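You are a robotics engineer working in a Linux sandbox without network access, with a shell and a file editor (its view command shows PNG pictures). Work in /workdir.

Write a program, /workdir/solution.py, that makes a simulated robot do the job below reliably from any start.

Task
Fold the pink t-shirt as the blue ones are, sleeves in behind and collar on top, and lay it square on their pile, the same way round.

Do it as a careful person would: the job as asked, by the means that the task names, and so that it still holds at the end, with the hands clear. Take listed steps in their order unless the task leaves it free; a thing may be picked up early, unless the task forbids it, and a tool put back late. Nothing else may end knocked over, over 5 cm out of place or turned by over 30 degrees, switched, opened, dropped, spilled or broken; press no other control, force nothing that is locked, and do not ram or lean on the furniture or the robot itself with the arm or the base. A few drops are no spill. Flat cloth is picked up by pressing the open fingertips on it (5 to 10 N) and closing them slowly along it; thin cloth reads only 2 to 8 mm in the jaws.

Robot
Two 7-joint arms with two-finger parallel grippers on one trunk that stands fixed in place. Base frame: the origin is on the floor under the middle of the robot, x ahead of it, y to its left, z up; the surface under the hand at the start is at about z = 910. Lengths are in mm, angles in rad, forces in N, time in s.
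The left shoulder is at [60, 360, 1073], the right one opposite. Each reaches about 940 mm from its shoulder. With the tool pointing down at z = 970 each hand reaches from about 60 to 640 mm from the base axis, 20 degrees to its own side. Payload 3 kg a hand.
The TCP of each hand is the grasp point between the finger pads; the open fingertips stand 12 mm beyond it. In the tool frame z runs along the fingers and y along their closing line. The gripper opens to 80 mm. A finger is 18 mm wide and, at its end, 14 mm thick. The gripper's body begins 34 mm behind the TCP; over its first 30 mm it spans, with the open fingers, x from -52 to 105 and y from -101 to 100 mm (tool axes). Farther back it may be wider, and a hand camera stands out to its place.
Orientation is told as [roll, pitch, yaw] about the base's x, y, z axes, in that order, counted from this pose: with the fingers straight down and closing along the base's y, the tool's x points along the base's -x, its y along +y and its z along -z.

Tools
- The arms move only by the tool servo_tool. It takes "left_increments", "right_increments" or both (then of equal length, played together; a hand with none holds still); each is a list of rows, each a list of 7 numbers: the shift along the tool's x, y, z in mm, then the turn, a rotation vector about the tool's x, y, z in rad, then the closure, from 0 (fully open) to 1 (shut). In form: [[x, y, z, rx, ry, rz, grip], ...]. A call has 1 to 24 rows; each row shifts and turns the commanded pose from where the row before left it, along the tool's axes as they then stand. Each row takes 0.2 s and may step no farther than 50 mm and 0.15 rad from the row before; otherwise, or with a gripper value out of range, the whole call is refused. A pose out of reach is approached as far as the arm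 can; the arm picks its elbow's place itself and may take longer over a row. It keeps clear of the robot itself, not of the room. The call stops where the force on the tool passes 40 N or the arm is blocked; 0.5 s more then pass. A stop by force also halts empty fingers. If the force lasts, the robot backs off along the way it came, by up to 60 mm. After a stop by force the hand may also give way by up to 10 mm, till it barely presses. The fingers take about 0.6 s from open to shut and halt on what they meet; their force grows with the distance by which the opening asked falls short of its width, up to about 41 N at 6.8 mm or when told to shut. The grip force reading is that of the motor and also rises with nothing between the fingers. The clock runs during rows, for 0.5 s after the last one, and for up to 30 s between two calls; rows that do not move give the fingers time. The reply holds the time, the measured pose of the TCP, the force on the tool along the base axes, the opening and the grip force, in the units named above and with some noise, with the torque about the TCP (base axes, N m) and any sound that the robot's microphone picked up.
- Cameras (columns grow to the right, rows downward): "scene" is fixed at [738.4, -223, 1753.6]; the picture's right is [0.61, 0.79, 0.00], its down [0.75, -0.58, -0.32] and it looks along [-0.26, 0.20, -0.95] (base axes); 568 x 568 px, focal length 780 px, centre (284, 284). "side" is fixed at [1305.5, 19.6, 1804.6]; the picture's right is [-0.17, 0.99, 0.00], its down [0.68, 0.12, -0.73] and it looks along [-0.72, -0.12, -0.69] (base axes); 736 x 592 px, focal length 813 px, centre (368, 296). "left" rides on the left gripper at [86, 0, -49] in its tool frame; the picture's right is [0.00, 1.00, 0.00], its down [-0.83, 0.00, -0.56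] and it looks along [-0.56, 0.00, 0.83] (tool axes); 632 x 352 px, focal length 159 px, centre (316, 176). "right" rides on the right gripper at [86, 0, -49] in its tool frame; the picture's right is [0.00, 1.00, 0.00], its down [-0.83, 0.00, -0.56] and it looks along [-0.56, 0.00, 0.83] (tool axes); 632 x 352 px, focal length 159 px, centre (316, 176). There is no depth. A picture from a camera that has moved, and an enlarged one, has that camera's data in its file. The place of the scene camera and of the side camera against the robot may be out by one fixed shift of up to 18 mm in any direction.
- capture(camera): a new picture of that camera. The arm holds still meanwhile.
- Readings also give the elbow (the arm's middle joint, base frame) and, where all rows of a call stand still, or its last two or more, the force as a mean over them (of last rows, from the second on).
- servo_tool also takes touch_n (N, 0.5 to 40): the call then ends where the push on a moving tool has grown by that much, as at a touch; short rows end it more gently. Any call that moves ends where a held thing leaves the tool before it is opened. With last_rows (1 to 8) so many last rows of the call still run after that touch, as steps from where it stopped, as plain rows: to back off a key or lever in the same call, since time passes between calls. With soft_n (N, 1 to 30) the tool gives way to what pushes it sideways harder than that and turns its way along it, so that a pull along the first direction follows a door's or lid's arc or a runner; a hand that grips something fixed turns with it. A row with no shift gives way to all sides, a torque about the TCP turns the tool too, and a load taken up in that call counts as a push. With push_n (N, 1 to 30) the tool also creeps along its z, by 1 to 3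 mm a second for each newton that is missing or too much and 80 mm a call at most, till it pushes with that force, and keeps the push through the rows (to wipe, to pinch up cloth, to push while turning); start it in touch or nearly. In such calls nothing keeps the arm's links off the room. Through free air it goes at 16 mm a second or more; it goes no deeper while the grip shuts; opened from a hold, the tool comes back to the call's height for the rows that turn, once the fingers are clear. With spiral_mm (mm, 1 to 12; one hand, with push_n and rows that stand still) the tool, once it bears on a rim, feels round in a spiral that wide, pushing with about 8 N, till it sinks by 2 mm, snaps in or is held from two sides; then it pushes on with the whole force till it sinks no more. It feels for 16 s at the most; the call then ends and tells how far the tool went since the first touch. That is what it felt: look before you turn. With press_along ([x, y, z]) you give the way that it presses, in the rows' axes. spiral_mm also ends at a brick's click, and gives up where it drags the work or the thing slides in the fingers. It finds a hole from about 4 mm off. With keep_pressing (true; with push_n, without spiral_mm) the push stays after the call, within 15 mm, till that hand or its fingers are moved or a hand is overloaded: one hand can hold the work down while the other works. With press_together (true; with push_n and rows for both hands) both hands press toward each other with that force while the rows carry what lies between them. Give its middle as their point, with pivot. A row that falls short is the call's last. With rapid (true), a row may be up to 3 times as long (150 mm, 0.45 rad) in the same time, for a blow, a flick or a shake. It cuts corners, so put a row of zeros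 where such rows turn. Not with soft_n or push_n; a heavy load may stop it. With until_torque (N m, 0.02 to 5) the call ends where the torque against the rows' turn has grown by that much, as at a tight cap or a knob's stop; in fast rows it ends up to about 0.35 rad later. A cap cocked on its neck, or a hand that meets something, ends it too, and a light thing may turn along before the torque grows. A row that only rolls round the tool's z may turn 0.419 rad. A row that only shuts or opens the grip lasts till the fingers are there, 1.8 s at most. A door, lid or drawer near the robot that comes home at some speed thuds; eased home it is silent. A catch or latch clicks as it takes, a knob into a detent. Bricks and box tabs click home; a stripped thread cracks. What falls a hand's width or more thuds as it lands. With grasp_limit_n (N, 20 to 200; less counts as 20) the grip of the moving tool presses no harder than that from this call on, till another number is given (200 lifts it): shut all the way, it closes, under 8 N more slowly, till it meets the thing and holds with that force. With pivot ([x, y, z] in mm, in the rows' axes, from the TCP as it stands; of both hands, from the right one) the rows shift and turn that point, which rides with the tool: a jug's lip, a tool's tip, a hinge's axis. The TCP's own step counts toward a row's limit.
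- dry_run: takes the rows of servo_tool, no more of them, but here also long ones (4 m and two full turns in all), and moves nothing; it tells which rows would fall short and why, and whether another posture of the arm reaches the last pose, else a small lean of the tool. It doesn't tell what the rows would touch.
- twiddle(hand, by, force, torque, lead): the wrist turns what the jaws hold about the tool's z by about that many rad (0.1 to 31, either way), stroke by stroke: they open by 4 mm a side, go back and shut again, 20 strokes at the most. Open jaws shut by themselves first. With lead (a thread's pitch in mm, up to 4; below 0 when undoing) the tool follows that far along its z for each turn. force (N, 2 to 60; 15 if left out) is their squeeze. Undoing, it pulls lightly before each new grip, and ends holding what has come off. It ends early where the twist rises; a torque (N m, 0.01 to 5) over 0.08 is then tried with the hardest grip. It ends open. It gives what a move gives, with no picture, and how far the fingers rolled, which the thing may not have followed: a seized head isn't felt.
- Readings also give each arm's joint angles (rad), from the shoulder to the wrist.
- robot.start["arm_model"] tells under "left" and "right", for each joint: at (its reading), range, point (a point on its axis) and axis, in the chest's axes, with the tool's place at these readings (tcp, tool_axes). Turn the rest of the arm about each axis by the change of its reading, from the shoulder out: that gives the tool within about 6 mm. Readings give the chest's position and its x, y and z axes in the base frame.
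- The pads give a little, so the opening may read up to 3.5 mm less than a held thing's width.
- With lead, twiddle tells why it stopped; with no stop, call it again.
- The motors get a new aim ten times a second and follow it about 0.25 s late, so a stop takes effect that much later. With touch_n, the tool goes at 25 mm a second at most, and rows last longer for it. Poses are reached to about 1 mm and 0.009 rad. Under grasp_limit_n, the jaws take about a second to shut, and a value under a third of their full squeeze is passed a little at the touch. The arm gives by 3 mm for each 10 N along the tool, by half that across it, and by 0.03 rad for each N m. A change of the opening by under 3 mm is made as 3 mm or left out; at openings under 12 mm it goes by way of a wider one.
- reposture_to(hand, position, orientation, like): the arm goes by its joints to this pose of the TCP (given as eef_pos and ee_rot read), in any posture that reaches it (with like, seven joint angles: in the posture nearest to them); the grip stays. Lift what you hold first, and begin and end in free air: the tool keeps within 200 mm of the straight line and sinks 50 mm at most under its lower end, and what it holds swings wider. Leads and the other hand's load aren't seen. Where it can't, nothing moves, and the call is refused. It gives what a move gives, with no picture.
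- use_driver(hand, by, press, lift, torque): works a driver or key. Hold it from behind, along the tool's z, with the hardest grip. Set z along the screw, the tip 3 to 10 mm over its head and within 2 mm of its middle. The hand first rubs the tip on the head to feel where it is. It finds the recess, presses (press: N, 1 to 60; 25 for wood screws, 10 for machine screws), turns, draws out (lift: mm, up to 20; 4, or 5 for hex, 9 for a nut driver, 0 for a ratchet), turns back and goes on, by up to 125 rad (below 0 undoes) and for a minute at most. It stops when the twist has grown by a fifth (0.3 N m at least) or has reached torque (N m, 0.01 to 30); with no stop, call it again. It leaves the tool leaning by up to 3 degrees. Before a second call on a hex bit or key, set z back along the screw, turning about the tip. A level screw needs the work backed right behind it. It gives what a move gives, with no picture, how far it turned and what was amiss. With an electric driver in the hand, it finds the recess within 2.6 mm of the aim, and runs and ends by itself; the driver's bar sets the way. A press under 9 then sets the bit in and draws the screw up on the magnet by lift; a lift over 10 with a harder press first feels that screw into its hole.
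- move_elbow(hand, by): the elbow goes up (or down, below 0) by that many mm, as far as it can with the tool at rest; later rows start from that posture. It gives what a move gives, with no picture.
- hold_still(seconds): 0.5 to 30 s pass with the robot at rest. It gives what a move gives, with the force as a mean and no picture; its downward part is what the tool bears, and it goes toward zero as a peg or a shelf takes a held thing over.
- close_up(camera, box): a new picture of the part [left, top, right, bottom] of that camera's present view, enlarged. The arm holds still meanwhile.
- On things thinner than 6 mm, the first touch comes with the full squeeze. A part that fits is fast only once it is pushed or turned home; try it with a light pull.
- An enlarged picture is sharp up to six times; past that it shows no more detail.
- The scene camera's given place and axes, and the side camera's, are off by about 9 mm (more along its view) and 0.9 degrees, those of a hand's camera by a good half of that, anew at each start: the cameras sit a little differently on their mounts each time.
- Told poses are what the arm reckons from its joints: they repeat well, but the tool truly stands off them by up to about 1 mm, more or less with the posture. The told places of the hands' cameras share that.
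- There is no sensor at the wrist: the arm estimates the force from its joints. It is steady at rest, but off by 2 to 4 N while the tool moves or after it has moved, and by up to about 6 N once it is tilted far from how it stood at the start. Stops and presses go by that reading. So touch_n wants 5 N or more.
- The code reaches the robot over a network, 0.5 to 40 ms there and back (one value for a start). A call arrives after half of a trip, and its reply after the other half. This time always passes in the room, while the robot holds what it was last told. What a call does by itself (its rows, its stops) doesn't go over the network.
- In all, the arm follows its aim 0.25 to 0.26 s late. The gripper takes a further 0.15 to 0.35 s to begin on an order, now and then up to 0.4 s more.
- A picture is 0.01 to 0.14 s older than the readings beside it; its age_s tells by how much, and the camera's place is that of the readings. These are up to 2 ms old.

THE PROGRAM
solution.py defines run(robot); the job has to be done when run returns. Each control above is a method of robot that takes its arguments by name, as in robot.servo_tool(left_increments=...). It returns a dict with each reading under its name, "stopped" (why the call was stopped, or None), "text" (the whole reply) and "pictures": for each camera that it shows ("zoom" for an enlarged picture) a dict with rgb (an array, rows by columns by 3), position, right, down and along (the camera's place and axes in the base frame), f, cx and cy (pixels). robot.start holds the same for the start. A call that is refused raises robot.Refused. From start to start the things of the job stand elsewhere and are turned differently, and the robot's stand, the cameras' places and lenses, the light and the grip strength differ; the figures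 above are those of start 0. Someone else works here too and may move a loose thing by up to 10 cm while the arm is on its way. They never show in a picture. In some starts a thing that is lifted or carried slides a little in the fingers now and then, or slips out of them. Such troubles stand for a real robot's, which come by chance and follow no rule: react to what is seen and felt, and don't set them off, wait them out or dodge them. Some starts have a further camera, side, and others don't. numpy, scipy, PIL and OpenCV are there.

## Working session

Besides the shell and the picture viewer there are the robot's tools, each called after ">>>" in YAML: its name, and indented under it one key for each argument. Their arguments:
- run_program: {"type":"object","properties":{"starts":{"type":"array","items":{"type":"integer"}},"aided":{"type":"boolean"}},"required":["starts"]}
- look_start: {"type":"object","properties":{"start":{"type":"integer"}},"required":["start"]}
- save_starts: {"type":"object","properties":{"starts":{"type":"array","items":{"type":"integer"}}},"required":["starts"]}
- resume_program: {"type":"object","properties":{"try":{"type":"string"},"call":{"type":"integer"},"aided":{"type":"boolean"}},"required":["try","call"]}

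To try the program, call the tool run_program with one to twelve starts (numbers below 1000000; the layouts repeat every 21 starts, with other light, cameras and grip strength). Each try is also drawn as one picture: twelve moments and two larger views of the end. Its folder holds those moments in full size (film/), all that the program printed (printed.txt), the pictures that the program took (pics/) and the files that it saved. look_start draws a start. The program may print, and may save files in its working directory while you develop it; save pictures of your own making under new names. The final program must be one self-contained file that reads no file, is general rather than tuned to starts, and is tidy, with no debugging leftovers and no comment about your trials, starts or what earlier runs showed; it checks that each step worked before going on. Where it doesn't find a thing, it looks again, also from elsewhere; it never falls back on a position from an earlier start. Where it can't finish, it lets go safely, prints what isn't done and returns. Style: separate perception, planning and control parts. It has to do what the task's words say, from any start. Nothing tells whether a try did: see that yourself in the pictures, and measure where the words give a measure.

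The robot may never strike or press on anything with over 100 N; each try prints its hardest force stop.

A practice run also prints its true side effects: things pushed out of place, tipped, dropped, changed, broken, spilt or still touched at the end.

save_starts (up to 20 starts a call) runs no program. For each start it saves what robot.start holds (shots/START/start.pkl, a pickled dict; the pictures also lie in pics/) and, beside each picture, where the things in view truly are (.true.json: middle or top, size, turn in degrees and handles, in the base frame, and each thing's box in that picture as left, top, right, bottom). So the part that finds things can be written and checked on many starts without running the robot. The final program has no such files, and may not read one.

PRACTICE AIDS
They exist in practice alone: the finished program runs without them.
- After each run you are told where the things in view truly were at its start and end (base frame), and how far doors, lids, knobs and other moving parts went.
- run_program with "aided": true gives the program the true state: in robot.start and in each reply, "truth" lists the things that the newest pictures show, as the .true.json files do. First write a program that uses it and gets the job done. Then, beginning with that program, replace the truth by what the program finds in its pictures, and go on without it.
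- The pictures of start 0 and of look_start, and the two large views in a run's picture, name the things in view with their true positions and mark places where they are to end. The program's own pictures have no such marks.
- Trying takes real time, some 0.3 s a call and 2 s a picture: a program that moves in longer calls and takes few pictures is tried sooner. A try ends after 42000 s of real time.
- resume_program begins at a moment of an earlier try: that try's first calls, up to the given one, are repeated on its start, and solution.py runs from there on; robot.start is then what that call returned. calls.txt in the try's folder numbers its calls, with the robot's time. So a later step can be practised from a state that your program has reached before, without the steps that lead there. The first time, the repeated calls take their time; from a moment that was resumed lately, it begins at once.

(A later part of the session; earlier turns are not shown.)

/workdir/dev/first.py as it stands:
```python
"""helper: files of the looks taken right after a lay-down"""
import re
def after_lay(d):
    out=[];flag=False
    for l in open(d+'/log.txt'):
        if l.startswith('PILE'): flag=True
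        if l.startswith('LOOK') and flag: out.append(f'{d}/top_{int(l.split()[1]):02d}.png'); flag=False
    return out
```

```bash
cd /workdir && cat src/3_control.py src/4_job.py
```

```text
# ----------------------------------------------------------------- control

PINCH_PUSH = 7.0


class Arms:
    """Moves, pinches and pictures."""

    def __init__(self, robot):
        self.robot = robot
        self.state = robot.start
        self.grip = {hand: 0.0 for hand in HANDS}
        self.mounts = {hand: np.zeros(6) for hand in HANDS}
        self.pinched = {}

    def pose(self, hand):
        position = np.array(self.state[hand + "_eef_pos"], float)
        return Pose(position, orientation(*self.state[hand + "_ee_rot"]), self.grip[hand])

    def holds(self, hand, thickness=0.8):
        return self.grip[hand] > 0.9 and self.state[hand + "_width"] > thickness

    def picture(self, hand, box=None):
        if box is None:
            data = self.robot.capture(camera=hand)["pictures"][hand]
        else:
            data = self.robot.close_up(camera=hand, box=[int(edge) for edge in box])["pictures"]["zoom"]
        return Picture(hand, data, self.mounts[hand])

    def follow(self, tracks, **options):
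        """Run through one pose a row for each hand."""
        for first in range(0, max(map(len, tracks.values())), 24):
            rows = {}
            for hand, track in tracks.items():
                part = track[first:first + 24]
                rows[hand + "_increments"] = [
                    [*map(float, before.axes.T @ (after.position - before.position)),
                     *map(float, Rotation.from_matrix(before.axes.T @ after.axes).as_rotvec()), float(after.grip)]
                    for before, after in zip([self.pose(hand)] + part, part)]
                self.grip[hand] = part[-1].grip
            try:
                self.state = self.robot.servo_tool(**rows, **options)
            except self.robot.Refused as reason:
                raise Setback(f"a move was refused: {reason}") from None
            if self.state["stopped"]:
                raise Setback(f"a move was stopped: {self.state['stopped']}")
            if any(distance(self.pose(hand).position, track[first:first + 24][-1].position) > 35 for hand, track in tracks.items()):
                raise FellShort("a move fell short")

    def move(self, goals, step=45.0, **options):
        """Move the hands together, in straight lines through their goals, by at most step a row."""
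        turn_step = 0.13
        if step > 45:
            turn_step, options = min(0.4, step / 300), dict(options, rapid=True)
        routes = {hand: route if isinstance(route, list) else [route] for hand, route in goals.items()}
        tracks = {hand: [self.pose(hand)] for hand in routes}
        for stage in zip(*routes.values()):
            legs, count = {}, 1
            for hand, goal in zip(routes, stage):
                start = tracks[hand][-1]
                end = Pose(**{name: getattr(start, name) if value is None else value for name, value in vars(goal).items()})
                turns = [blend(hand, start.axes, end.axes, share) for share in np.linspace(0, 1, 5)]
                turn = 4 * max(Rotation.from_matrix(a.T @ b).magnitude() for a, b in zip(turns, turns[1:]))
                count = max(count, int(np.ceil(max(distance(start.position, end.position) / step, turn / turn_step))))
                legs[hand] = start, end
            for hand, (start, end) in legs.items():
                tracks[hand] += [Pose(start.position + (end.position - start.position) * share,
                                      blend(hand, start.axes, end.axes, share),
                                      start.grip + (end.grip - start.grip) * share)
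                                 for share in np.arange(1, count + 1) / count]
        self.follow({hand: track[1:] for hand, track in tracks.items()}, **options)

    def carry(self, goals, step=45.0):
        """Move with cloth in the fingers, and check that it is still there."""
        self.move(goals, step)
        if not all(self.holds(hand) for hand in goals):
            raise Setback("the cloth slipped out of the fingers")

    def hover(self, pinches, opening):
        """Bring the open hands over their pinches from above; an idle hand gets out of the way."""
        grip = 1 - opening / 80
        above = {hand: Pose(pose.position - HOVER * pose.axes[:, 2], pose.axes, grip) for hand, pose in pinches.items()}
        routes = {OTHER[hand]: [parking(OTHER[hand], pose.position)] * 2 for hand, pose in above.items()}
        for hand, pose in above.items():
            aside = [0, 50 * SIDE[hand] * (len(pinches) - 1), 70]
            routes[hand] = [reaching_out(hand, pose.position + aside, pose.axes), pose]
        try:
            self.move(routes, step=90)
        except FellShort:
            self.move({hand: route[-1] for hand, route in routes.items()})

    def pinch(self, pinches, drift):
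        """From the hover, press the open fingertips on the cloth and close them while the hands drift."""
        self.pinched = {}
        self.move({hand: Pose(pose.position + 8 * UP, pose.axes) for hand, pose in pinches.items()}, step=25)
        self.follow({hand: [self.pose(hand)] * 3 for hand in pinches}, push_n=PINCH_PUSH)
        try:
            self.follow({hand: self.closing(hand, 8, drift) for hand in pinches}, push_n=PINCH_PUSH)
        except Setback:
            # Cloth that buckles between the fingers can pass for a lost grip and end the call.
            self.follow({hand: self.closing(hand, 1, (0.0, 0.0)) for hand in pinches}, push_n=PINCH_PUSH)
        self.pinched = {hand: self.pose(hand) for hand in pinches}
        if not all(self.holds(hand) for hand in pinches):
            raise Setback("the fingers closed on nothing")

    def closing(self, hand, rows, drift):
        """A track that shuts the fingers over so many rows. A hair of motion keeps each row to its usual length."""
        now = self.pose(hand)
        return [Pose(now.position + at_height(drift, 0) * min(1, k / rows) + 0.8 * (k % 2) * now.axes[:, 0],
                     now.axes, now.grip + (1 - now.grip) * min(1, (k + 1) / rows)) for k in range(rows + 3)]

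    def release(self, hands, sweep=(0.0, 0.0), drift=(0.0, 0.0)):
        """Open the fingers while the hands drift, brush the edge that they held flat by the sweep, and rise."""
        routes, self.pinched = {}, {}
        for hand in hands:
            now = self.pose(hand)
            opening = [Pose(now.position + at_height(drift, 0) * share + 0.8 * (k % 2) * now.axes[:, 0], grip=0.6)
                       for k, share in enumerate((0.3, 0.8, 1, 1), 1)]
            start = opening[-1].position
            swept = start + at_height(sweep, 0.1 * np.linalg.norm(sweep))
            way = ((start + swept) / 2, swept, swept - 45 * now.axes[:, 2], swept - 45 * now.axes[:, 2] + 45 * UP)
            routes[hand] = opening + [reaching_out(hand, point, now.axes, 703) for point in way]
        if routes:
            self.move(routes)
# --------------------------------------------------------------------- job

ATTEMPTS = 4
SPREADING_STEPS = 24


class Job:
    def __init__(self, robot):
        self.arms = Arms(robot)
        self.table = NOMINAL_TABLE
        self.table_colours = self.pile = self.pile_top = self.room = self.place = None
        self.shirt_at = np.array([600.0, -100.0])
        self.collar_tip = None  # known while the shirt is folded; it is the one place with no other layers under it

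    def run(self):
        self.survey_room()
        for attempt in range(1, ATTEMPTS + 1):
            try:
                cloth, frame = self.fold_sides(*self.spread())
                frame = self.fold_in_half(cloth, frame)
                self.put_on_pile(frame)
                return self.check_result()
            except Setback as reason:
                if attempt == ATTEMPTS:
                    raise
                print(f"Starting over: {reason}.")
                self.let_go()

    # Looking

    def survey_room(self):
        """Calibrate the hand cameras on the table's pattern, and find the pile and the free room."""
        pictures = [Picture(hand, self.arms.robot.start["pictures"][hand], np.zeros(6)) for hand in HANDS]
        for x, y, z, side, tilt in ((520, 275, 1180, np.pi / 2, 0.2), (470, 240, 1150, 0.3, 0.1), (480, 210, 1300, 0, 0.5)):
            self.arms.move({hand: Pose(np.array([x, y * SIDE[hand] - 60.0, z]), tool(side * SIDE[hand], tilt))
                            for hand in HANDS}, step=90)
            pictures += [self.arms.picture(hand) for hand in HANDS]
        self.arms.mounts, self.table = calibrate(pictures)
        self.table_colours = {picture.hand: table_colour(picture) for picture in pictures[-2:]}
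        self.pile_top = (pile_height(pictures, self.table) or self.table + 35) + 7
        self.look_at_pile()
        cardboard = np.any([cardboard_pixels(top_view([picture], self.table)) for picture in pictures[:2] + pictures[-2:]], 0)
        self.room = Room(find_table_edge(top_view(pictures[-1:], self.table), self.pile), self.pile, cardboard)
        self.place = self.room.work_place()

    def look(self, point, pixels, z):
        """A sharp top view of the cloth of one colour, taken from above it, or None if none is seen."""
        for _ in range(2):
            hand = "left" if point[1] > 40 else "right"
            self.arms.move({hand: plan_lookout(hand, point, self.table + 470), OTHER[hand]: parking(OTHER[hand])}, step=90)
            wide = self.arms.picture(hand)
            cloth = find_cloth(top_view([wide], z), pixels)
            if cloth is None:
                return None
            point = cloth.centre
            if distance(plan_lookout(hand, point, self.table + 470).position, self.arms.pose(hand).position) < 70:
                break
        size, tile = np.array(wide.rgb.shape[1::-1]), np.array([158, 88])
        seen = wide.project(cloth.outline, z)
        low, high = np.clip(seen.min(0) - 8, 0, size - tile), np.clip(seen.max(0) + 8 - tile, 0, size - tile)
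        counts = np.ceil(np.maximum(high - low, 0) / (tile - 6)).astype(int) + 1
        starts = [np.linspace(low[k], high[k], counts[k]).astype(int) for k in (0, 1)]
        tiles = [self.arms.picture(hand, (*corner, *(corner + tile))) for corner in itertools.product(*starts)]
        return top_view([wide] + tiles, z)

    def look_at_pile(self):
        expected = [self.pile.frame.origin] if self.pile else []
        for point in expected + [(500, 200), (600, 0), (600, 400)]:
            view = self.look(point, blue_pixels, self.pile_top - 13)
            pile = None if view is None else find_pile(view)
            if pile and 150 < pile.width < 230 and 190 < pile.length < 270:
                return self.note_pile(pile)
        raise GiveUp("the pile of blue t-shirts was not found")

    def note_pile(self, pile):
        self.pile = pile
        if self.room:
            self.room = Room(self.room.edge, pile, self.room.cardboard)
            self.place = self.room.work_place()

    def look_at_shirt(self, thickness=5.0):
        z = thickness + (self.pile_top if self.pile.beyond(self.shirt_at) < 0 else self.table)
        for point in (self.shirt_at, (600, -100), (600, -450), (550, 250)):
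            view = self.look(point, pink_pixels, z)
            cloth = None if view is None else find_cloth(view, pink_pixels)
            if cloth:
                self.shirt_at = cloth.centre
                return cloth
        raise GiveUp("the pink t-shirt was not found")

    # Taking and letting go

    def glance(self, hand, z):
        return top_view([self.arms.picture(hand)], z, self.table_colours[hand])

    def take(self, cloth, pinches, opening=48, drift=(0.0, 0.0)):
        self.arms.hover(pinches, opening)
        for hand, pinch in pinches.items():
            if not cloth.is_still_at(pinch.position[:2], self.glance(hand, pinch.position[2] - FINGERTIP + 5)):
                raise Setback("the pink t-shirt is not where it was seen")
        self.arms.pinch(pinches, drift)

    def let_go(self):
        """Put down whatever is still held, back where it was taken or drawn out over the work place, and open the hands."""
        pinched = self.arms.pinched
        holding = [hand for hand in pinched if self.arms.holds(hand)]
        try:
            if len(holding) == 1 and not is_near(self.arms.pose(holding[0]), pinched[holding[0]]):
                self.draw_out(holding[0])
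            elif holding:
                for rise in (70, 8):
                    self.arms.move({hand: Pose(pose.position + rise * UP, pose.axes) for hand, pose in pinched.items()}, step=30)
        except Setback as reason:
            print(f"Letting go where the hands are: {reason}.")
        self.arms.release([hand for hand in HANDS if self.arms.holds(hand) or self.arms.pose(hand).position[2] < self.table + 70])

    # Spreading

    def drag(self, cloth, hand, pinch, goal):
        self.take(cloth, {hand: pinch}, 52)
        start, way = pinch.position[:2], unit((goal.position - pinch.position)[:2])
        self.arms.carry({hand: [Pose(at_height(start + 20 * way, self.table + 40)),
                                Pose(at_height(goal.position, self.table + 40), goal.axes),
                                Pose(at_height(goal.position, self.table + 20))]})
        self.arms.release([hand])
        self.shirt_at = self.shirt_at + (goal.position - pinch.position)[:2] / 2

    def pull_open(self, cloth, corners):
        for corner in corners:
            pull = plan_pull(cloth, corner, self.room, self.table)
            if pull:
                self.drag(cloth, *pull)
                return "pull"
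        return self.hang(cloth, corners)

    def hang(self, cloth, corners, inset=16.0):
        """Hang the shirt by the first of these corners that can be pinched, so that folds fall open, and lay it out."""
        for corner in [*corners, *range(0, len(cloth.outline), 40)]:
            outward = cloth.outward(corner, 20)
            spot = cloth.point(corner) - inset * outward
            choice = plan_hanging_pinch(spot, outward, self.room, self.place, self.pile_top, self.table)
            if choice:
                hand, pinch, drift = choice
                self.take(cloth, {hand: pinch}, 52, drift)
                self.draw_out(hand)
                self.arms.release([hand])
                return "hang"
        raise GiveUp("the pink t-shirt is out of reach")

    def draw_out(self, hand):
        now, route = self.arms.pose(hand), plan_draw(hand, self.place, self.table)
        self.arms.move({hand: reaching_out(hand, now.position + 30 * UP, now.axes), OTHER[hand]: parking(OTHER[hand], now.position)})
        self.shirt_at, self.collar_tip = self.place.at(170), None
        self.arms.carry({hand: [reaching_out(hand, at_height(now.position, route[0].position[2]), route[0].axes), *route]})

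    def take_edge(self, cloth, holds, closings, insets, drift=(0.0, 0.0)):
        """Pinch the outline at two indices, one with each hand. If one cannot be had, move the shirt and return None."""
        order = dict(zip(HANDS, sorted((0, 1), key=lambda k: -cloth.point(holds[k])[1])))
        spots = {hand: cloth.point(holds[k]) + insets[k] for hand, k in order.items()}
        crowded, pinches = crowded_hand(spots), {}
        for hand, k in order.items():
            outside = angle_of(spots[hand] - spots[OTHER[hand]])
            pinches[hand] = plan_pinch(hand, spots[hand], closings[k], self.table, camera=outside, lean=-0.08)
            if hand == crowded or pinches[hand] is None or not self.room.is_free(spots[hand]):
                fetch = plan_fetch(cloth, holds[k], hand, 130 if hand == crowded else 60, self.room, self.table)
                if fetch is None:
                    raise Setback("an edge of the shirt is out of reach")
                self.drag(cloth, *fetch)
                return None
        self.take(cloth, pinches, 48, drift)
        return pinches

    def lift(self, carry, toward, along):
        first = {hand: Pose(self.arms.pose(hand).position + at_height(30 * toward, 80)) for hand in HANDS}
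        self.shirt_at = carry.frame.at(190)
        self.arms.carry({hand: [first[hand], *route] for hand, route in carry.through((along, self.table + 490)).items()})

    def lay_to_near_end(self, carry, inward):
        """Fling the shirt away from the robot and draw the held edge back to the near end of the work place."""
        z = self.table
        self.lift(carry, inward, 110)
        self.arms.carry(carry.through((370, z + 490), (372, z + 450), (340, z + 340), (270, z + 220), (190, z + 120)), step=140)
        self.arms.carry(carry.through((75, z + 50), (15, z + 22)))
        self.arms.release(HANDS)

    def lay_to_far_end(self, carry, stretched, inward, fling):
        """Hang the shirt over the near end of the work place and draw the held edge, gently or with a fling, to the far end."""
        z = self.table
        self.lift(stretched, inward, 270)
        if fling:
            self.arms.carry(stretched.through((20, z + 490), (40, z + 360), (110, z + 240), (190, z + 140)), step=140)
        else:
            self.arms.carry(stretched.through((-80, z + 480)))
            self.arms.carry(stretched.through((-40, z + 430), (80, z + 300), (200, z + 180)), step=75)
        self.arms.carry(carry.through((330, z + 60), (388, z + 22)))
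        self.arms.release(HANDS)

    def lay_from_shoulders(self, cloth, holds):
        frame = find_collar(cloth)[0]
        pinches = self.take_edge(cloth, holds, [frame.heading] * 2, [12 * frame.axes[0]] * 2)
        if pinches is None:
            return "fetch"
        self.lay_to_near_end(Carry(pinches, self.place), frame.axes[0])
        return "shoulders"

    def lay_crosswise(self, cloth, holds):
        across = unit(cloth.point(holds[1]) - cloth.point(holds[0]))
        inward = left_of(across)
        pinches = self.take_edge(cloth, holds, [angle_of(inward)] * 2, [14 * inward + 25 * across, 14 * inward], 21 * inward)
        if pinches is None:
            return "fetch"
        self.lay_to_near_end(Carry(pinches, Frame(self.place.at(30), self.place.heading)), inward)
        return "crosswise"

    def lay_from_corners(self, cloth, holds, step, fling):
        across = unit(cloth.point(holds[1]) - cloth.point(holds[0]))
        inward = left_of(across)
        insets = [14 * inward + 14 * across, 14 * inward - 14 * across]
        pinches = self.take_edge(cloth, holds, [angle_of(inset) for inset in insets], insets)
        if pinches is None:
            return "fetch"
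        width = distance(*(pinch.position for pinch in pinches.values()))
        frame = Frame(self.place.at(0, -max(0.0, width / 2 - 160)), self.place.heading)
        self.lay_to_far_end(Carry(pinches, frame, width), Carry(pinches, frame, width + 10), inward, fling)
        return step

    def spread(self):
        """Work on the shirt until it lies flat on its face. Gives it and its frame."""
        done, tried = [], []
        for _ in range(SPREADING_STEPS):
            cloth = self.look_at_shirt()
            fit = ShirtFit(cloth)
            if fit.is_flat and cloth.flower() is None and self.room.suits(fit.frame):
                return cloth, fit.frame
            step, holds = plan_spreading(cloth, done, tried, self.room, self.place)
            if self.collar_tip is not None and cloth.area < OPEN_AREA and len(tried) < 3:
                step, holds = "hang", [cloth.nearest(self.collar_tip)]
            tried.append(step)
            try:
                if step == "pull":
                    done.append(self.pull_open(cloth, holds))
                elif step == "hang":
                    done.append(self.hang(cloth, holds, 16 if tried.count(step) % 2 else 26))
                elif step == "shoulders":
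                    done.append(self.lay_from_shoulders(cloth, holds))
                elif step == "crosswise":
                    done.append(self.lay_crosswise(cloth, holds))
                else:
                    done.append(self.lay_from_corners(cloth, holds, step, step == "side" or done[-1:] == [step]))
                if done[-1] != "fetch":
                    tried, self.collar_tip = [], None
            except Setback as reason:
                print(f"Looking again: {reason}.")
                self.let_go()
        raise GiveUp("the pink t-shirt could not be spread out")

    # Folding

    def flip_edge(self, cloth, frame, side, edge, fold, pull):
        """Pinch a side at a point of its outline and turn it over the fold line, pulling it toward the collar."""
        outward, bite, opening = SIDE[side] * frame.axes[1], 36, 44
        spot, anchor = edge - (bite - opening / 2) * outward, edge - bite * outward
        flap = max(SIDE[side] * frame.local(anchor)[1] - fold - 4, 10)
        goal = anchor - (2 * flap - 4) * outward - pull * frame.axes[0]
        choice = plan_side_pinch(side, spot, angle_of(outward), self.table, goal - 30 * outward)
        if choice is None:
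            raise Setback("a side of the shirt is out of reach")
        hand, pinch = choice
        self.take(cloth, {hand: pinch}, opening, -(opening / 2 - 2) * outward)
        arc = plan_arc(self.arms.pose(hand).position, at_height(goal, self.table + 30), max(0.5 * flap, 22))
        self.arms.carry({hand: [Pose(point) for point in arc]}, step=30)
        self.arms.release([hand], -40 * outward)

    def brush_in(self, frame, side, edge):
        """Roll a bulge in with the open fingertips, held just above the table."""
        along, across = frame.local(edge)
        start, end = frame.at(along, across + 22 * SIDE[side]), frame.at(along, 55 * SIDE[side])
        choice = plan_side_pinch(side, start, frame.heading, self.table, end)
        if choice:
            hand, pose = choice
            self.arms.hover({hand: pose}, 50)
            z = pose.position[2] + BRUSH_HEIGHT
            self.arms.move({hand: [Pose(at_height(point, z + rise)) for point, rise in ((start, 0), (end, 4), (end, 70))]}, step=15)

    def fold_sides(self, cloth, frame):
        """Fold each side in at the hem, then its sleeve, and brush in what still bulges."""
        brushed = []
        for _ in range(7):
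            self.collar_tip = frame.at(-NECK_TIP, -50)
            steps = [(side, *step) for side in HANDS for step in [plan_side_fold(cloth, frame, side)] if step]
            folds = [step for step in steps if step[1] != "bulge"]
            steps = folds or [step for step in steps if brushed.count(step[0]) < 2]
            if not steps:
                break
            try:
                for side, part, edge in steps:
                    if part == "bulge":
                        brushed.append(side)
                        self.brush_in(frame, side, edge)
                    else:
                        self.flip_edge(cloth, frame, side, edge, *((HEM_FOLD, 0) if part == "hem" else (SLEEVE_FOLD, SLEEVE_PULL)))
            except Setback as reason:
                print(f"Looking again: {reason}.")
                self.let_go()
            cloth = self.look_at_shirt()
            frame = follow_collar(cloth, frame)
            if frame is None:
                raise Setback("the shirt was dragged out of shape")
        if not is_strip(cloth, frame):
            raise Setback("the sides do not lie straight")
        return cloth, frame

    def pinch_far_end(self, cloth, frame, roll=0.0, levelling=0.0):
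        """Pinch the end away from the collar with both hands, near its corners. One bite may deepen to level the hands."""
        outward, bite, opening = frame.axes[0], 40, 50
        end = end_offsets(cloth, frame, [0.0])[1][0]
        edges = edge_offsets(cloth, frame, [end - 40, end - 25])
        left, right = edges["left"].mean(), edges["right"].mean()
        half_gap = np.clip((left + right) / 2 - 16, 69, 77)
        across = np.clip((left - right) / 2, -10, 10) + half_gap * np.array([1, -1])
        rims = end_offsets(cloth, frame, across * 0.85)[1]
        rims = np.maximum(rims.min(), rims - levelling)
        spots = {hand: frame.at(rim - bite + opening / 2, place) for hand, rim, place in zip(HANDS, rims, across)}
        pinches = plan_close_pinches(spots, frame.heading, self.table, roll) if np.isfinite(rims).all() else None
        if pinches is None:
            raise Setback("the end of the shirt cannot be pinched")
        self.take(cloth, pinches, opening, -(opening / 2 - 3) * outward)
        if not all(self.arms.holds(hand, 2.4) for hand in HANDS):
            raise Setback("the fingers hold only the top layer")
        return pinches

    def fold_in_half(self, cloth, frame):
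        """Bring the hem up to the shoulders. Gives the frame along the middle of the packet."""
        for _ in range(3):
            try:
                pinches = self.pinch_far_end(cloth, frame, roll=0.1)
                frame = align_to_sides(cloth, frame, 60, 380)
                collar = frame.local(cloth.outline)[:, 0].min()
                goals = Carry(pinches, frame).through((collar + HEM_LANDING, self.table + 40))
                self.arms.carry({hand: plan_swing(hand, self.arms.pose(hand), goals[hand][0], 115) for hand in HANDS}, step=30)
                self.arms.release(HANDS, -35 * frame.axes[0])
                self.shirt_at = frame.at(110)
                return frame
            except Setback as reason:
                print(f"Looking again: {reason}.")
                self.let_go()
            cloth = self.look_at_shirt()
            frame = follow_collar(cloth, frame)
            if frame is None:
                break
            cloth, frame = self.fold_sides(cloth, frame)
        raise Setback("the shirt could not be folded in half")

    def take_packet(self, frame):
        """Check the half-folded shirt and pinch its fold. Gives the pinches, its frame and the length it will have."""
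        for attempt in range(3):
            cloth = self.look_at_shirt(12)
            packet = measure_packet(cloth, frame.heading)
            if not is_foldable(cloth, packet):
                raise Setback("the hem does not lie square on the shoulders")
            turn = wrap(packet.frame.heading - frame.heading)
            middle = Frame(packet.frame.origin, frame.heading + (turn if abs(turn) > 0.1 else turn / 2))
            try:
                pinches = self.pinch_far_end(cloth, middle, levelling=8.0)
                self.arms.carry(Carry(pinches, middle).through((packet.length / 2 - 60, self.table + 90)), step=25)
                return pinches, middle, packet.length + FOLD_CREEP
            except Setback as reason:
                print(f"Looking again: {reason}.")
                self.let_go()
        raise Setback("the folded shirt could not be picked up")

    def put_on_pile(self, frame):
        """Hang the packet from its fold and lay it collar first, which turns its front to the top."""
        self.look_at_pile()
        pinches, frame, length = self.take_packet(frame)
        hanging = self.pile_top + length - 22
        self.arms.carry(Carry(pinches, frame).through((-40, self.table + length - 25), (-60, hanging + 25)), step=25)
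        for _ in range(3):
            carry = Carry(pinches, plan_landing(self.pile, LANDING_TURN), tilts=PILE_TILTS)
            self.arms.carry(carry.through((length / 2 + 12, hanging + 20)), step=30)
            moved = moved_pile(self.glance("right", self.pile_top - 8), self.pile)
            if moved is None:
                break
            self.note_pile(moved)
        offset = hanging_offset({hand: self.glance(hand, self.pile_top + 70) for hand in HANDS}, carry.frame)
        carry = Carry(pinches, plan_landing(self.pile, LANDING_TURN - LANDING_GAIN * offset / length), tilts=PILE_TILTS)
        self.shirt_at, self.collar_tip = self.pile.frame.origin, self.pile.frame.at(length / 2 - 10)
        self.arms.carry(carry.through((length / 2 + 12, hanging + 20), (length / 2, hanging),
                                      (FOLD_FLOP - length / 2, self.pile_top + LAY_END)), step=20)
        self.arms.release(HANDS, -LAY_SWEEP * self.pile.frame.axes[0], -LAY_DRIFT * self.pile.frame.axes[0])

    def check_result(self):
        faults = packet_faults(self.look_at_shirt(14), self.pile)
        if faults:
            raise Setback("the shirt lies on the pile, but " + " and ".join(faults))

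    def stand_clear(self):
        self.let_go()
        self.arms.move({hand: parking(hand) for hand in HANDS})


def run(robot):
    job = Job(robot)
    try:
        job.run()
        print("The pink t-shirt is folded and lies on the pile.")
    except (GiveUp, Setback) as reason:
        print(f"Not done: {reason}.")
    try:
        job.stand_clear()
    except Setback as reason:
        print(f"The hands could not be moved clear: {reason}.")
```

```bash
cd /workdir && cat src/1_perception.py
```

```text
# -------------------------------------------------------------- perception

MAP_CORNER = np.array([1150.0, 600.0])
MAP_SHAPE = (980, 1450)
TABLE_GREY = 80.0


def to_pixels(points, step=1):
    """Column and row of table points in a top view."""
    return ((MAP_CORNER - np.asarray(points, float)) / step)[..., ::-1]


def to_table(pixels, step=1):
    return MAP_CORNER - np.asarray(pixels, float)[..., ::-1] * step


def sample(image, points):
    """Values of a top view at table points."""
    pixels = np.moveaxis(to_pixels(points)[..., ::-1], -1, 0)
    return ndimage.map_coordinates(image, pixels, output=float, order=1)


class Picture:
    """A hand camera's picture; mount is that camera's shift and turn on its hand."""

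    def __init__(self, hand, data, mount):
        self.hand, self.rgb, self.mount = hand, data["rgb"], mount
        self.told_origin = np.array(data["position"], float)
        self.told_axes = np.array([data["right"], data["down"], data["along"]], float).T
        self.lens = np.array([[data["f"], 0, data["cx"] - 0.5], [0, data["f"], data["cy"] - 0.5], [0, 0, 1]])

    @property
    def origin(self):
        return self.told_origin + self.told_axes @ self.mount[:3]

    def homography(self, z):
        """From points of the level plane at height z to pixels."""
        axes = self.told_axes @ rotation(self.mount[3:])
        return self.lens @ axes.T @ np.column_stack([[1, 0, 0], [0, 1, 0], UP * z - self.origin])

    def project(self, points, z):
        return cv2.perspectiveTransform(np.array([points], float), self.homography(z))[0]

    def cast(self, pixels, z):
        return cv2.perspectiveTransform(np.array([pixels], float), np.linalg.inv(self.homography(z)))[0]

    def from_above(self, z, step=1, rows=1.0):
        """The top view of the plane at height z, and where this picture covers it."""
        warp = self.homography(z) @ np.array([[0, -step, MAP_CORNER[0]], [-step, 0, MAP_CORNER[1]], [0, 0, 1]])
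        size = (MAP_SHAPE[1] // step, MAP_SHAPE[0] // step)
        usable = np.zeros(self.rgb.shape[:2], np.uint8)
        usable[2:int(len(usable) * rows) - 2, 2:-2] = 1
        image = cv2.warpPerspective(self.rgb, warp, size, flags=cv2.WARP_INVERSE_MAP | cv2.INTER_LINEAR)
        seen = cv2.warpPerspective(usable, warp, size, flags=cv2.WARP_INVERSE_MAP | cv2.INTER_NEAREST)
        depth = warp[2, 0] * np.arange(size[0]) + warp[2, 1] * np.arange(size[1])[:, None] + warp[2, 2]
        return image, (seen > 0) & (depth > 20)


def table_colour(picture):
    """The colour that the bare table has in a wide picture."""
    image, seen = picture.from_above(NOMINAL_TABLE, step=10)
    colours = image[seen] + 3.0
    places = to_table(np.argwhere(seen)[:, ::-1], 10)
    bare = (colours.max(1) < np.minimum(1.6 * colours.min(1), 200)) & (places[:, 0] > 400) & (places[:, 1] < 200)
    logs = np.log(colours[bare] if bare.sum() > 50 else picture.rgb.reshape(-1, 3) + 3.0)
    level = logs.mean(1, keepdims=True)
    return np.exp(np.median(logs - level, 0) + np.median(level))


def top_view(pictures, z, colour=None):
    """One top view from a wide picture and enlarged parts of it, with the table's colour made a neutral grey."""
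    wide, seen = pictures[0].from_above(z)
    view = (wide * seen[..., None]).astype(np.float32)
    for picture in pictures[1:]:
        part, seen = picture.from_above(z)
        ours, theirs = part[seen].astype(float), wide[seen].astype(float)
        fair = (np.maximum(ours, theirs).max(1) < 245) & (theirs.min(1) > 10)
        if fair.any():
            view[seen] = ours * theirs[fair].sum(0) / ours[fair].sum(0)
    colour = table_colour(pictures[0]) if colour is None else colour
    return view * (TABLE_GREY / colour).astype(np.float32)


def table_texture(picture, z):
    """The fine pattern of the bare table in a coarse top view, and where it is trustworthy."""
    image, seen = picture.from_above(z, step=2, rows=0.72)
    image = image.astype(np.float32) + 4
    smooth = cv2.GaussianBlur(image, (0, 0), 2)
    places = to_table(np.dstack(np.meshgrid(np.arange(seen.shape[1]), np.arange(seen.shape[0]))), 2)
    seen &= distance(places, picture.origin[:2]) < 1.3 * (picture.origin[2] - z)
    seen &= (smooth.max(2) < 1.5 * smooth.min(2)) & (smooth.max(2) < 240) & (places[..., 0] > 330)
    grey = np.log(image.mean(2))
    pattern = cv2.GaussianBlur(grey, (0, 0), 1) - cv2.GaussianBlur(grey, (0, 0), 5)
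    return pattern, ndimage.minimum_filter(seen, 25)


def match_texture(first, second, search, radius=12):
    """Pairs of table points at which two top views show the same pattern."""
    span = radius + search
    both = np.pad((first[1] & second[1])[span:-span, span:-span], span).astype(np.uint8)
    spots = cv2.goodFeaturesToTrack(first[0], 40, 0.01, 14, mask=both, blockSize=15)
    pairs = []
    for column, row in [] if spots is None else spots[:, 0].astype(int):
        patch = first[0][row - radius:row + radius + 1, column - radius:column + radius + 1]
        area = second[0][row - span:row + span + 1, column - span:column + span + 1]
        score = cv2.matchTemplate(area, patch, cv2.TM_CCOEFF_NORMED).astype(float)
        peak = np.array(np.unravel_index(score.argmax(), score.shape))
        if score.max() < 0.7 or peak.min() == 0 or peak.max() == 2 * search:
            continue
        near = score[peak[0] - 1:peak[0] + 2, peak[1] - 1:peak[1] + 2]
        slope = np.array([near[2, 1] - near[0, 1], near[1, 2] - near[1, 0]]) / 2
        mixed = (near[2, 2] + near[0, 0] - near[0, 2] - near[2, 0]) / 4
        bend = np.array([[np.diff(near[:, 1], 2)[0], mixed], [mixed, np.diff(near[1], 2)[0]]])
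        if np.linalg.eigvalsh(bend)[1] < -0.02:
            shift = peak - search - np.linalg.solve(bend, slope)
            pairs.append(to_table([(column, row), (column + shift[1], row + shift[0])], 2))
    return np.array(pairs)


def calibrate(pictures):
    """Both cameras' mounts and the table's height, such that all pictures agree on the table."""
    spread = np.array([5, 5, 5, 0.008, 0.008, 0.008])

    def apply(guess):
        mounts = {"left": guess[:6] * spread, "right": guess[6:12] * spread}
        for picture in pictures:
            picture.mount = mounts[picture.hand]
        return mounts, NOMINAL_TABLE + 5 * guess[12]

    def misfit(guess, links):
        z = apply(guess)[1]
        return np.concatenate([(a.cast(in_a, z) - b.cast(in_b, z)).ravel() for a, in_a, b, in_b in links] + [guess])

    best = np.zeros(13)
    for search, tolerance in ((12, 3.0), (4, 1.0), (4, 1.0)):
        table = apply(best)[1]
        textures = [(picture, table_texture(picture, table)) for picture in pictures]
        links = []
        for (a, first), (b, second) in itertools.combinations(textures, 2):
            pairs = match_texture(first, second, search)
            if len(pairs):
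                links.append((a, a.project(pairs[:, 0], table), b, b.project(pairs[:, 1], table)))
        best = least_squares(misfit, best, loss="cauchy", f_scale=tolerance, args=(links,)).x
    return apply(best)


def hues(view):
    """Logarithms of red and of blue against green."""
    red, green, blue = np.moveaxis(np.log(cv2.GaussianBlur(view, (0, 0), 1) + 4), -1, 0)
    return red - green, blue - green


def largest_patch(mask, least_area):
    """The largest connected part of a mask with its holes filled, or None."""
    mask = cv2.morphologyEx(mask.astype(np.uint8), cv2.MORPH_OPEN, np.ones((3, 3)))
    contours = cv2.findContours(mask, cv2.RETR_EXTERNAL, cv2.CHAIN_APPROX_NONE)[0]
    contour = max(contours, key=cv2.contourArea, default=None)
    if contour is None or cv2.contourArea(contour) < least_area:
        return None
    return cv2.drawContours(np.zeros_like(mask), [contour], 0, 1, cv2.FILLED)


def pink_pixels(view):
    red, blue = hues(view)
    return (0.4 * red + blue > 0.24) & (red > 0.06) & (blue > 0.08)


def blue_pixels(view):
    red, blue = hues(view)
    return (blue - red > 0.42) & (red < -0.15)


def cardboard_pixels(view):
    red, blue = hues(view)
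    tan = ndimage.uniform_filter((red - blue > 0.2) & (blue < -0.1) & (blue > -0.4), 9, output=float) > 0.6
    return ndimage.maximum_filter(ndimage.minimum_filter(tan, 41), 41)


class Cloth:
    """A garment in a top view: its outline, anticlockwise in steps of 1 mm, and what lies along it."""

    def __init__(self, view, plain, mask):
        self.view, self.plain, self.mask = view, plain, mask
        self.area = float(mask.sum())
        self.depth = cv2.distanceTransform(mask, cv2.DIST_L2, 5) - cv2.distanceTransform(1 - mask, cv2.DIST_L2, 5)
        self.centre = to_table(np.argwhere(mask).mean(0)[::-1])
        contour = cv2.findContours(mask, cv2.RETR_EXTERNAL, cv2.CHAIN_APPROX_NONE)[0][0][:, 0]
        outline = resample(ndimage.gaussian_filter1d(to_table(contour), 1.5, axis=0, mode="wrap"), 1.0)
        if (left_of(outline) * np.roll(outline, -1, 0)).sum() < 0:
            outline = outline[::-1]
        self.outline = outline
        smooth = ndimage.gaussian_filter1d(outline, 4, axis=0, mode="wrap")
        tangent = np.roll(smooth, -3, 0) - np.roll(smooth, 3, 0)
        self.inward = left_of(tangent) / np.linalg.norm(tangent, axis=1, keepdims=True)
        before, after = outline - np.roll(outline, 12, 0), np.roll(outline, -12, 0) - outline
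        self.turn = np.arctan2((left_of(before) * after).sum(1), (before * after).sum(1))
        peaks = self.turn == ndimage.maximum_filter1d(self.turn, 25, mode="wrap")
        self.corners = np.flatnonzero(peaks & (self.turn > 0.55))
        grey = np.log(view.sum(2) + 10)
        band = sample(grey, smooth[:, None] + self.inward[:, None] * np.arange(26)[:, None])
        band = ndimage.gaussian_filter(band, (4, 0.8), mode=("wrap", "nearest"))
        self.stitch = (np.minimum(band[:, 3:17], band[:, 11:25]) - band[:, 7:21]).max(1)

    def point(self, index):
        return self.outline[index % len(self.outline)]

    def nearest(self, point):
        return int(distance(self.outline, point).argmin())

    def outward(self, index, span=12):
        return -left_of(unit(self.point(index + span) - self.point(index - span)))

    def flower(self, least_area=2000):
        """Where the white blossom of the print shows, or None."""
        inside, level = self.mask > 0, self.view[..., :2].min(2)
        pale = largest_patch(inside & ~self.plain & (level > 1.2 * np.median(level[inside & self.plain])), least_area)
        if pale is None:
            return None
        blossom = np.argwhere(cv2.morphologyEx(pale, cv2.MORPH_OPEN, cv2.getStructuringElement(cv2.MORPH_ELLIPSE, (25, 25))))
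        return to_table(blossom.mean(0)[::-1]) if len(blossom) > least_area else None

    def is_still_at(self, point, view):
        """Whether a new view shows the cloth round a point as this one does."""
        near = point + np.array(list(itertools.product(range(-48, 49, 4), repeat=2)))
        depth = sample(self.depth, near)
        pink = sample(pink_pixels(view).astype(np.uint8), near) > 0.5
        inside, outside = pink[depth > 8], pink[depth < -20]
        return inside.sum() >= 0.5 * len(inside) and outside.sum() <= 0.5 * len(outside)

    def stitched_runs(self, gap):
        """Stretches of the outline with a seam just inside, as arrays of indices."""
        marked = self.stitch > 0.03
        marked = ndimage.minimum_filter1d(ndimage.maximum_filter1d(marked, gap, mode="wrap"), gap, mode="wrap")
        start = int(marked.argmin())
        labels, count = ndimage.label(np.roll(marked, -start))
        return [(np.flatnonzero(labels == k) + start) % len(marked) for k in range(1, count + 1)]


def find_cloth(view, pixels):
    plain = pixels(view)
    mask = largest_patch(plain, 6000)
    return None if mask is None else Cloth(view, plain, mask)


def find_collar(cloth):
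    """The shirt's frame and the outline index at the back of the neck, or None."""
    count, found = len(cloth.outline), []
    for first, last in itertools.permutations(cloth.corners, 2):
        length = (last - first) % count
        a, b = cloth.point(first), cloth.point(last)
        if not (85 < length < 135 and 80 < distance(a, b) < 120):
            continue
        frame = Frame((a + b) / 2, angle_of(left_of(b - a)))
        arc = frame.local(cloth.point(np.arange(first, first + length)))
        depth = arc[:, 0].max()
        hollow = np.abs(arc[:, 0] - depth * (1 - (2 * arc[:, 1] / distance(a, b)) ** 2)).mean()
        shoulders = frame.local(cloth.point(np.array([first - 45, last + 45])))
        seam = cloth.stitch[np.arange(first + 15, first + length - 15) % count]
        if (4 < depth < 32 and hollow < 3.5 and np.median(seam) > 0.02 and shoulders[:, 0].min() > 5
                and np.abs(shoulders[:, 1]).min() > 58):
            middle = (first + length // 2) % count
            found.append((hollow, Frame(frame.at(NECK_TIP), frame.heading), middle))
    return min(found, key=lambda item: item[0])[1:] if found else None


def find_hem(cloth):
    """Outline indices of the hem's right and left corner, seen from the collar, or None."""
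    count = len(cloth.outline)
    for run in sorted(cloth.stitched_runs(25), key=len, reverse=True):
        for trim in range(0, len(run) - 200, 10):
            for part in (run[trim:], run[:len(run) - trim], run[trim // 2:len(run) - trim // 2]):
                a, b = cloth.outline[part[[15, -15]]]
                frame = Frame((a + b) / 2, angle_of(-left_of(b - a)))
                if np.ptp(frame.local(cloth.outline[part[15:-15]])[:, 0]) > 28:
                    continue
                around = np.arange(part[0] - 70, part[0] + len(part) + 70) % count
                local = frame.local(cloth.outline[around])
                right, left = (local @ [1, -1]).argmax(), (local @ [1, 1]).argmax()
                width = local[left, 1] - local[right, 1]
                if 265 < width < 345 and (cloth.stitch[around[right:left]] > 0.03).mean() > 0.75:
                    return around[right], around[left]
    return None


def has_open_shoulders(cloth, collar):
    frame, neck = collar
    return np.abs(frame.local(cloth.point(np.array([neck - 160, neck + 160])))[:, 1]).min() > 120


def find_cuffs(cloth):
    """The nearer corner of each short stitched edge, with how much that edge looks like a sleeve's end (0 to 1)."""
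    count, cuffs = len(cloth.outline), {}
    for first, last in itertools.permutations(cloth.corners, 2):
        if not 50 < (last - first) % count < 115:
            continue
        edge = np.arange(first + 8, first + (last - first) % count - 8) % count
        points = cloth.outline[edge]
        bow = np.abs((points - points[0]) @ left_of(unit(points[-1] - points[0]))).max()
        quality = (cloth.stitch[edge] > 0.04).mean() * np.exp(-bow / 12) * min(cloth.turn[[first, last]].min(), 1.0)
        nearer = min((first, last), key=lambda corner: cloth.point(corner)[0])
        cuffs[nearer] = max(cuffs.get(nearer, 0.0), quality)
    return cuffs


def rank_corners(cloth):
    """Corners to open the shirt by: those of sleeves first, then those that stick out."""
    cuffs = find_cuffs(cloth)
    return sorted(cloth.corners, reverse=True, key=lambda corner: (
        4 * cuffs.get(corner, 0.0) + cloth.turn[corner] / 2 + distance(cloth.point(corner), cloth.centre) / 200))


def edge_offsets(cloth, frame, stations):
    """How far the cloth reaches to the left and to the right of a frame's axis at each station."""
    across = np.arange(-330, 331.0)
    grid = np.dstack(np.meshgrid(stations, across, indexing="ij"))
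    covered = sample(cloth.mask, frame.world(grid)) > 0.5
    return {hand: np.where(covered, side * across, -np.inf).max(1) for hand, side in SIDE.items()}


def end_offsets(cloth, frame, stations):
    """Where the cloth begins and ends along a frame's axis at each station across it."""
    along = np.arange(-200, 560.0)
    grid = np.dstack(np.meshgrid(along, stations))
    covered = sample(cloth.mask, frame.world(grid)) > 0.5
    return np.where(covered, along, np.inf).min(1), np.where(covered, along, -np.inf).max(1)


def align_to_sides(cloth, frame, first, last):
    """The frame moved onto the line midway between the cloth's sides."""
    stations = np.linspace(first, last, 20)
    for _ in range(2):
        edges = edge_offsets(cloth, frame, stations)
        if not np.isfinite(edges["left"]).all():
            break
        slope, offset = np.polyfit(stations, (edges["left"] - edges["right"]) / 2, 1)
        frame = Frame(frame.at(0, offset), frame.heading + np.arctan(slope))
    return frame


class ShirtFit:
    """The outline of a flat shirt fitted to the cloth, and by how much each part of the cloth misses it."""

    PARTS = {"collar": [(0, 0), (-4, 25), (-11, 48), (-1, 75), (9, 100), (20, 130)],
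             "side": [(along, 159) for along in range(200, 361, 32)],
             "corner": [(392, 157), (410, 149), (414, 130)],
             "hem": [(SHIRT_LENGTH, across) for across in (20, 60, 100)]}

    def __init__(self, cloth):
        marks = {name: np.vstack([points, np.array(points) * [1, -1]]) for name, points in self.PARTS.items()}
        inner = np.array([point for point in itertools.product(range(0, 420, 20), range(-240, 241, 20))
                          if cv2.pointPolygonTest(SHIRT.astype(np.float32), point, False) > 0])
        rough = max((Frame(cloth.centre - inner[:, 0].mean() * direction(heading), heading)
                     for heading in np.arange(-np.pi, np.pi, 0.1)),
                    key=lambda frame: sample(cloth.mask, frame.world(inner)).sum())
        every = np.vstack(list(marks.values()))
        best = least_squares(lambda guess: sample(cloth.depth, Frame(guess[:2], guess[2] / 200).world(every)),
                             [*rough.origin, 200 * rough.heading], loss="cauchy", f_scale=6).x
        self.frame = Frame(best[:2], best[2] / 200)
        self.misses = {name: np.abs(sample(cloth.depth, self.frame.world(points))).max() for name, points in marks.items()}
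        self.sleeve_reach = min(reach.max() for reach in edge_offsets(cloth, self.frame, np.arange(70, 150, 10)).values())

    @property
    def body_is_flat(self):
        return self.misses["side"] < 14 and self.misses["corner"] < 23 and self.misses["hem"] < 14

    @property
    def is_flat(self):
        return self.body_is_flat and self.misses["collar"] < 14 and self.sleeve_reach > SLEEVE_OUT


def follow_collar(cloth, frame):
    """The shirt's frame, brought to where its collar now is, or None if the shirt is out of shape."""
    collar = find_collar(cloth)
    if collar is None:
        return frame if abs(frame.local(cloth.outline)[:, 0].min() + NECK_TIP) < 15 else None
    neck = collar[0]
    if abs(wrap(neck.heading - frame.heading)) > 0.25:
        return None
    if distance(neck.origin, frame.origin) > 25:
        return Frame(neck.origin, frame.heading)
    return Frame(neck.origin, angle_of(frame.at(SHIRT_LENGTH) - neck.origin))


def far_corners(cloth, frame):
    """Outline indices of the cloth's right and left corner at the far end of a frame."""
    local = frame.local(cloth.outline)
    return int((local @ [1, -0.8]).argmax()), int((local @ [1, 0.8]).argmax())


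def near_corners(cloth, frame):
    """The same at the near end, left corner first."""
    return far_corners(cloth, Frame(frame.origin, frame.heading + np.pi))


def left_side(cloth, frame):
    """Outline indices of a spread shirt's left hem corner and of a place on that side just short of the sleeve."""
    corner = far_corners(cloth, frame)[1]
    return corner + 5, corner + 235


def is_strip(cloth, frame):
    """Whether the shirt lies at its full length with both sides folded in."""
    reach = np.array(list(edge_offsets(cloth, frame, np.arange(50, 391, 10)).values()))
    hem = end_offsets(cloth, frame, [-50, 0, 50])[1]
    return reach.min() > 55 and reach.max() < 114 and np.abs(hem - SHIRT_LENGTH).max() < 28


@dataclass
class Packet:
    """A folded shirt; its frame is at its middle, and its print is given in that frame."""
    frame: Frame
    length: float
    width: float
    flower: np.ndarray = None

    def corners(self):
        return self.frame.world(np.array([(1, 1), (-1, 1), (-1, -1), (1, -1)]) * [self.length, self.width] / 2)

    def beyond(self, points):
        """How far points lie outside the packet's rectangle."""
        return (np.abs(self.frame.local(points)) - [self.length / 2, self.width / 2]).max(-1)

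    def is_under(self, cloth):
        return min(self.beyond(cloth.centre), self.beyond(cloth.outline).min()) < -15


def measure_packet(cloth, heading):
    frame = align_to_sides(cloth, Frame(cloth.centre, heading), -75, 60)
    edges = edge_offsets(cloth, frame, np.linspace(-75, 60, 12))
    along = frame.local(cloth.outline)[:, 0]
    middle = Frame(frame.at((along.max() + along.min()) / 2), frame.heading)
    flower = cloth.flower()
    return Packet(middle, np.ptp(along), float(np.median(edges["left"] + edges["right"])),
                  None if flower is None else middle.local(flower))


def find_pile(view):
    """The top shirt of the pile, heading for its collar. Its print lies toward the fold."""
    cloth = find_cloth(view, blue_pixels)
    flower = None if cloth is None else cloth.flower()
    if flower is None:
        return None
    box = cv2.boxPoints(cv2.minAreaRect(cloth.outline.astype(np.float32)))
    axis = max(np.roll(box, 1, 0) - box, key=lambda side: unit(side) @ (cloth.centre - flower))
    return measure_packet(cloth, angle_of(axis))


def moved_pile(view, pile):
    """The pile at its new place, if a view in which its print shows says that it was moved; else None."""
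    cloth = find_cloth(view, blue_pixels)
    flower = None if cloth is None else cloth.flower(3400)
    shift = np.zeros(2) if flower is None else flower - pile.frame.world(pile.flower)
    if np.linalg.norm(shift) < 15:
        return None
    return Packet(Frame(pile.frame.origin + shift, pile.frame.heading), pile.length, pile.width, pile.flower)


def hanging_offset(views, frame):
    """How far the lower end of the hanging packet is to the left of a frame. Each hand's view shows the edge on its side."""
    reach = {}
    for hand, view in views.items():
        cloth = find_cloth(view, pink_pixels)
        reach[hand] = 0.0 if cloth is None else (SIDE[hand] * frame.local(cloth.outline)[:, 1]).max()
    return (reach["left"] - reach["right"]) / 2 if 140 < sum(reach.values()) < 240 else 0.0


def is_foldable(cloth, packet):
    """Whether the half-folded shirt is square enough to go on the pile."""
    return (185 < packet.length < 236 and 155 < packet.width < 218 and packet.beyond(cloth.outline).max() < 24
            and cloth.area > 0.82 * packet.length * packet.width)


def creased_share(cloth, packet):
    """The part of a packet's plain top, below the collar, that lies in narrow dark valleys."""
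    plain = ndimage.minimum_filter(cloth.plain & (cloth.depth > 8), 13)
    shade = cv2.GaussianBlur(np.log(cloth.view[..., 0] + 10), (0, 0), 1.5)
    spots = to_table(np.argwhere(plain)[:, ::-1])
    spots = spots[packet.frame.local(spots)[:, 0] < packet.length / 2 - 80]
    banks = [np.minimum(sample(shade, spots + 6 * direction(angle)), sample(shade, spots - 6 * direction(angle)))
             for angle in np.arange(4) * np.pi / 4]
    return np.mean(np.max(banks, 0) - sample(shade, spots) > 0.08)


def packet_faults(cloth, pile):
    """What is wrong with the shirt as it lies on the pile."""
    packet = measure_packet(cloth, pile.frame.heading)
    outline = pile.frame.local(cloth.outline)
    overhang = np.array([outline.max(0), -outline.min(0)]) - [pile.length / 2, pile.width / 2]
    wanted_flower = [pile.flower[0] + (packet.length - pile.length) / 2, pile.flower[1]]
    checks = {"its size is not that of the others": max(abs(packet.length - pile.length - 4), abs(packet.width - pile.width - 5)) > 24,
              "it is not square on the pile": np.abs(overhang).max() > 26 or abs(packet.frame.heading - pile.frame.heading) > 0.14,
              "a part sticks out": packet.beyond(cloth.outline).max() > 15,
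              "it is not folded square": cloth.area < 0.85 * packet.length * packet.width,
              "its collar is not on top in the middle": packet.flower is None or distance(packet.flower, wanted_flower) > 28,
              "it is creased": creased_share(cloth, packet) > 0.025}
    return [fault for fault, found in checks.items() if found]


def pile_height(pictures, table):
    """Height of the print on the pile, from where several pictures see its whole blossom."""
    rays = []
    for picture in pictures:
        cloth = find_cloth(top_view([picture], table + 40), blue_pixels)
        flower = None if cloth is None else cloth.flower(3400)
        if flower is not None:
            spot = at_height(flower, table + 40)
            rays.append((spot, (spot - picture.origin) / (spot[2] - picture.origin[2])))
    if len(rays) < 2:
        return None
    spots, slopes = np.array(rays).transpose(1, 0, 2)
    rises = np.arange(-30.0, 70.0)
    points = spots[:, :2] + rises[:, None, None] * slopes[:, :2]
    scatter = distance(points, np.median(points, axis=1, keepdims=True)).sum(1)
    return table + 40 + rises[scatter.argmin()]


def find_table_edge(view, pile):
    """The table's near edge, as a frame that heads onto the table. It has a bright trim."""
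    grey = np.log(view.min(2) + 10)
    nearest = min(pile.corners(), key=lambda corner: corner[0])
    along = np.arange(-140.0, 40.0)
    grid = np.dstack(np.meshgrid(along, np.arange(-600.0, -60.0, 10), indexing="ij"))
    best = (0.35, Frame(nearest, 0.0))
    for heading in np.arange(-0.12, 0.121, 0.01):
        frame = Frame(nearest, heading)
        strip = sample(grey, frame.world(grid))
        contrast = np.percentile(strip[:-12] - strip[12:], 40, axis=1)
        if contrast.max() > best[0]:
            best = (contrast.max(), Frame(frame.at(along[contrast.argmax()] + 5), heading))
    return best[1]
```

>>> resume_program:
  try: "021_start53"
  call: 146
  aided: true

```text
start 53: the program ran to its end; ended at 267 s after 32 calls; force stops 0; side effects: none; picture: runs/027_start53/film.png
truly, at the start (base frame, mm): pink t-shirt middle [667.0, 33.0, 944.0], its own corners (two of the hem, then the upper outer ends) [[607.0, 56.0, 912.0], [662.0, 41.0, 911.0], [667.0, -68.0, 911.0], [650.0, 116.0, 911.0]], the middle of its top edge [745.0, -13.0, 911.0], 20% lying open; folded blue t-shirt middle [407.0, 303.0, 941.0], turned -89.0 degrees; folded blue t-shirt middle [417.0, 307.0, 920.0], turned -91.0 degrees
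truly, at the end (base frame, mm): pink t-shirt middle [390.0, 300.0, 966.0], its own corners (two of the hem, then the upper outer ends) [[465.0, 353.0, 954.0], [457.0, 237.0, 964.0], [427.0, 333.0, 966.0], [431.0, 265.0, 972.0]], the middle of its top edge [509.0, 307.0, 953.0], 29% lying open; folded blue t-shirt middle [402.0, 303.0, 941.0], turned -89.0 degrees; folded blue t-shirt middle [412.0, 307.0, 920.0], turned -92.0 degrees
```

```bash
cd /workdir && python3 dev/fin.py 027; python3 dev/end.py 027 1 0.9; cat runs/027_start53/log.txt | tail -20
```

```text
027s53 239x197 off [ 3 -1] 0deg pile [-8 -2] out 4 fill 0.93 fl [-157    1] cr 0.003 988.0 []
LOOK 1 call 10 area 39918 collar False hem False flat False {'collar': 85, 'side': 0, 'corner': 0, 'hem': 0} -inf (0.27, 951.0)
11[take/hover] t=239.7 w=2205  |l [448, -5, 1003] F[0, -2, -1] 49.6 |r [525, -173, 1005] F[-1, -1, 0] 50.0 
STILL True 1.0 0.0
STILL True 1.0 0.0
14[take/pinch] t=240.9 w=2214  |l [455, -22, 934] F[-1, 0, 0] 49.6 |r [519, -162, 934] F[-2, 0, 1] 50.0 
15[take/pinch] t=242.0 w=2232  |l [456, -23, 930] F[0, 1, 4] 49.6 |r [519, -162, 932] F[-2, -2, 7] 50.0 
16[take/pinch] t=245.1 w=2292  |l [437, -32, 930] F[1, 0, 8] 7.8 |r [500, -170, 932] F[0, 0, 6] 8.4 
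17[take_packet/carry] t=246.2 w=2316  |l [418, -36, 996] F[1, -1, -1] 7.6 |r [482, -178, 997] F[-1, 1, 0] 8.2 
LENGTH 235.02547248876652
18[put_on_pile/carry] t=248.8 w=2365  |l [318, -82, 1190] F[1, -1, -2] 7.6 |r [383, -222, 1191] F[-3, -1, 0] 8.2 
19[put_on_pile/carry] t=253.7 w=2452  |l [543, 377, 1185] F[-2, -2, -1] 7.3 |r [538, 224, 1185] F[-2, 1, 0] 8.2 
PILE [ 0.1 -0.6] 0.015 None
OFFSET 22 6.7
23[put_on_pile/carry] t=258.9 w=2554  |l [342, 380, 986] F[0, -2, 0] 7.3 |r [336, 226, 986] F[-3, -1, 1] 8.2 
24[_rel/release] t=261.3 w=2593  |l [298, 387, 1080] F[0, -1, -2] 32.3 |r [293, 216, 1078] F[-1, -1, 0] 32.1 
28[look_at_shirt/look] t=263.7 w=2599  |l [453, 306, 1292] F[0, -1, -1] 79.6 |r [427, -520, 1250] F[-2, 3, 2] 32.1 
LOOK 2 call 31 area 43636 collar True hem False flat False {'collar': 0, 'side': 0, 'corner': 0, 'hem': 0} -328.0 (0.29, 988.0)
RESULT good
SETBACK The pink t-shirt is folded and lies on the pile.
32[_run_code/stand_clear] t=267.1 w=2606  |l [431, 340, 1250] F[0, -1, 0] 31.5 |r [431, -519, 1251] F[-2, 0, 0] 32.1 
```

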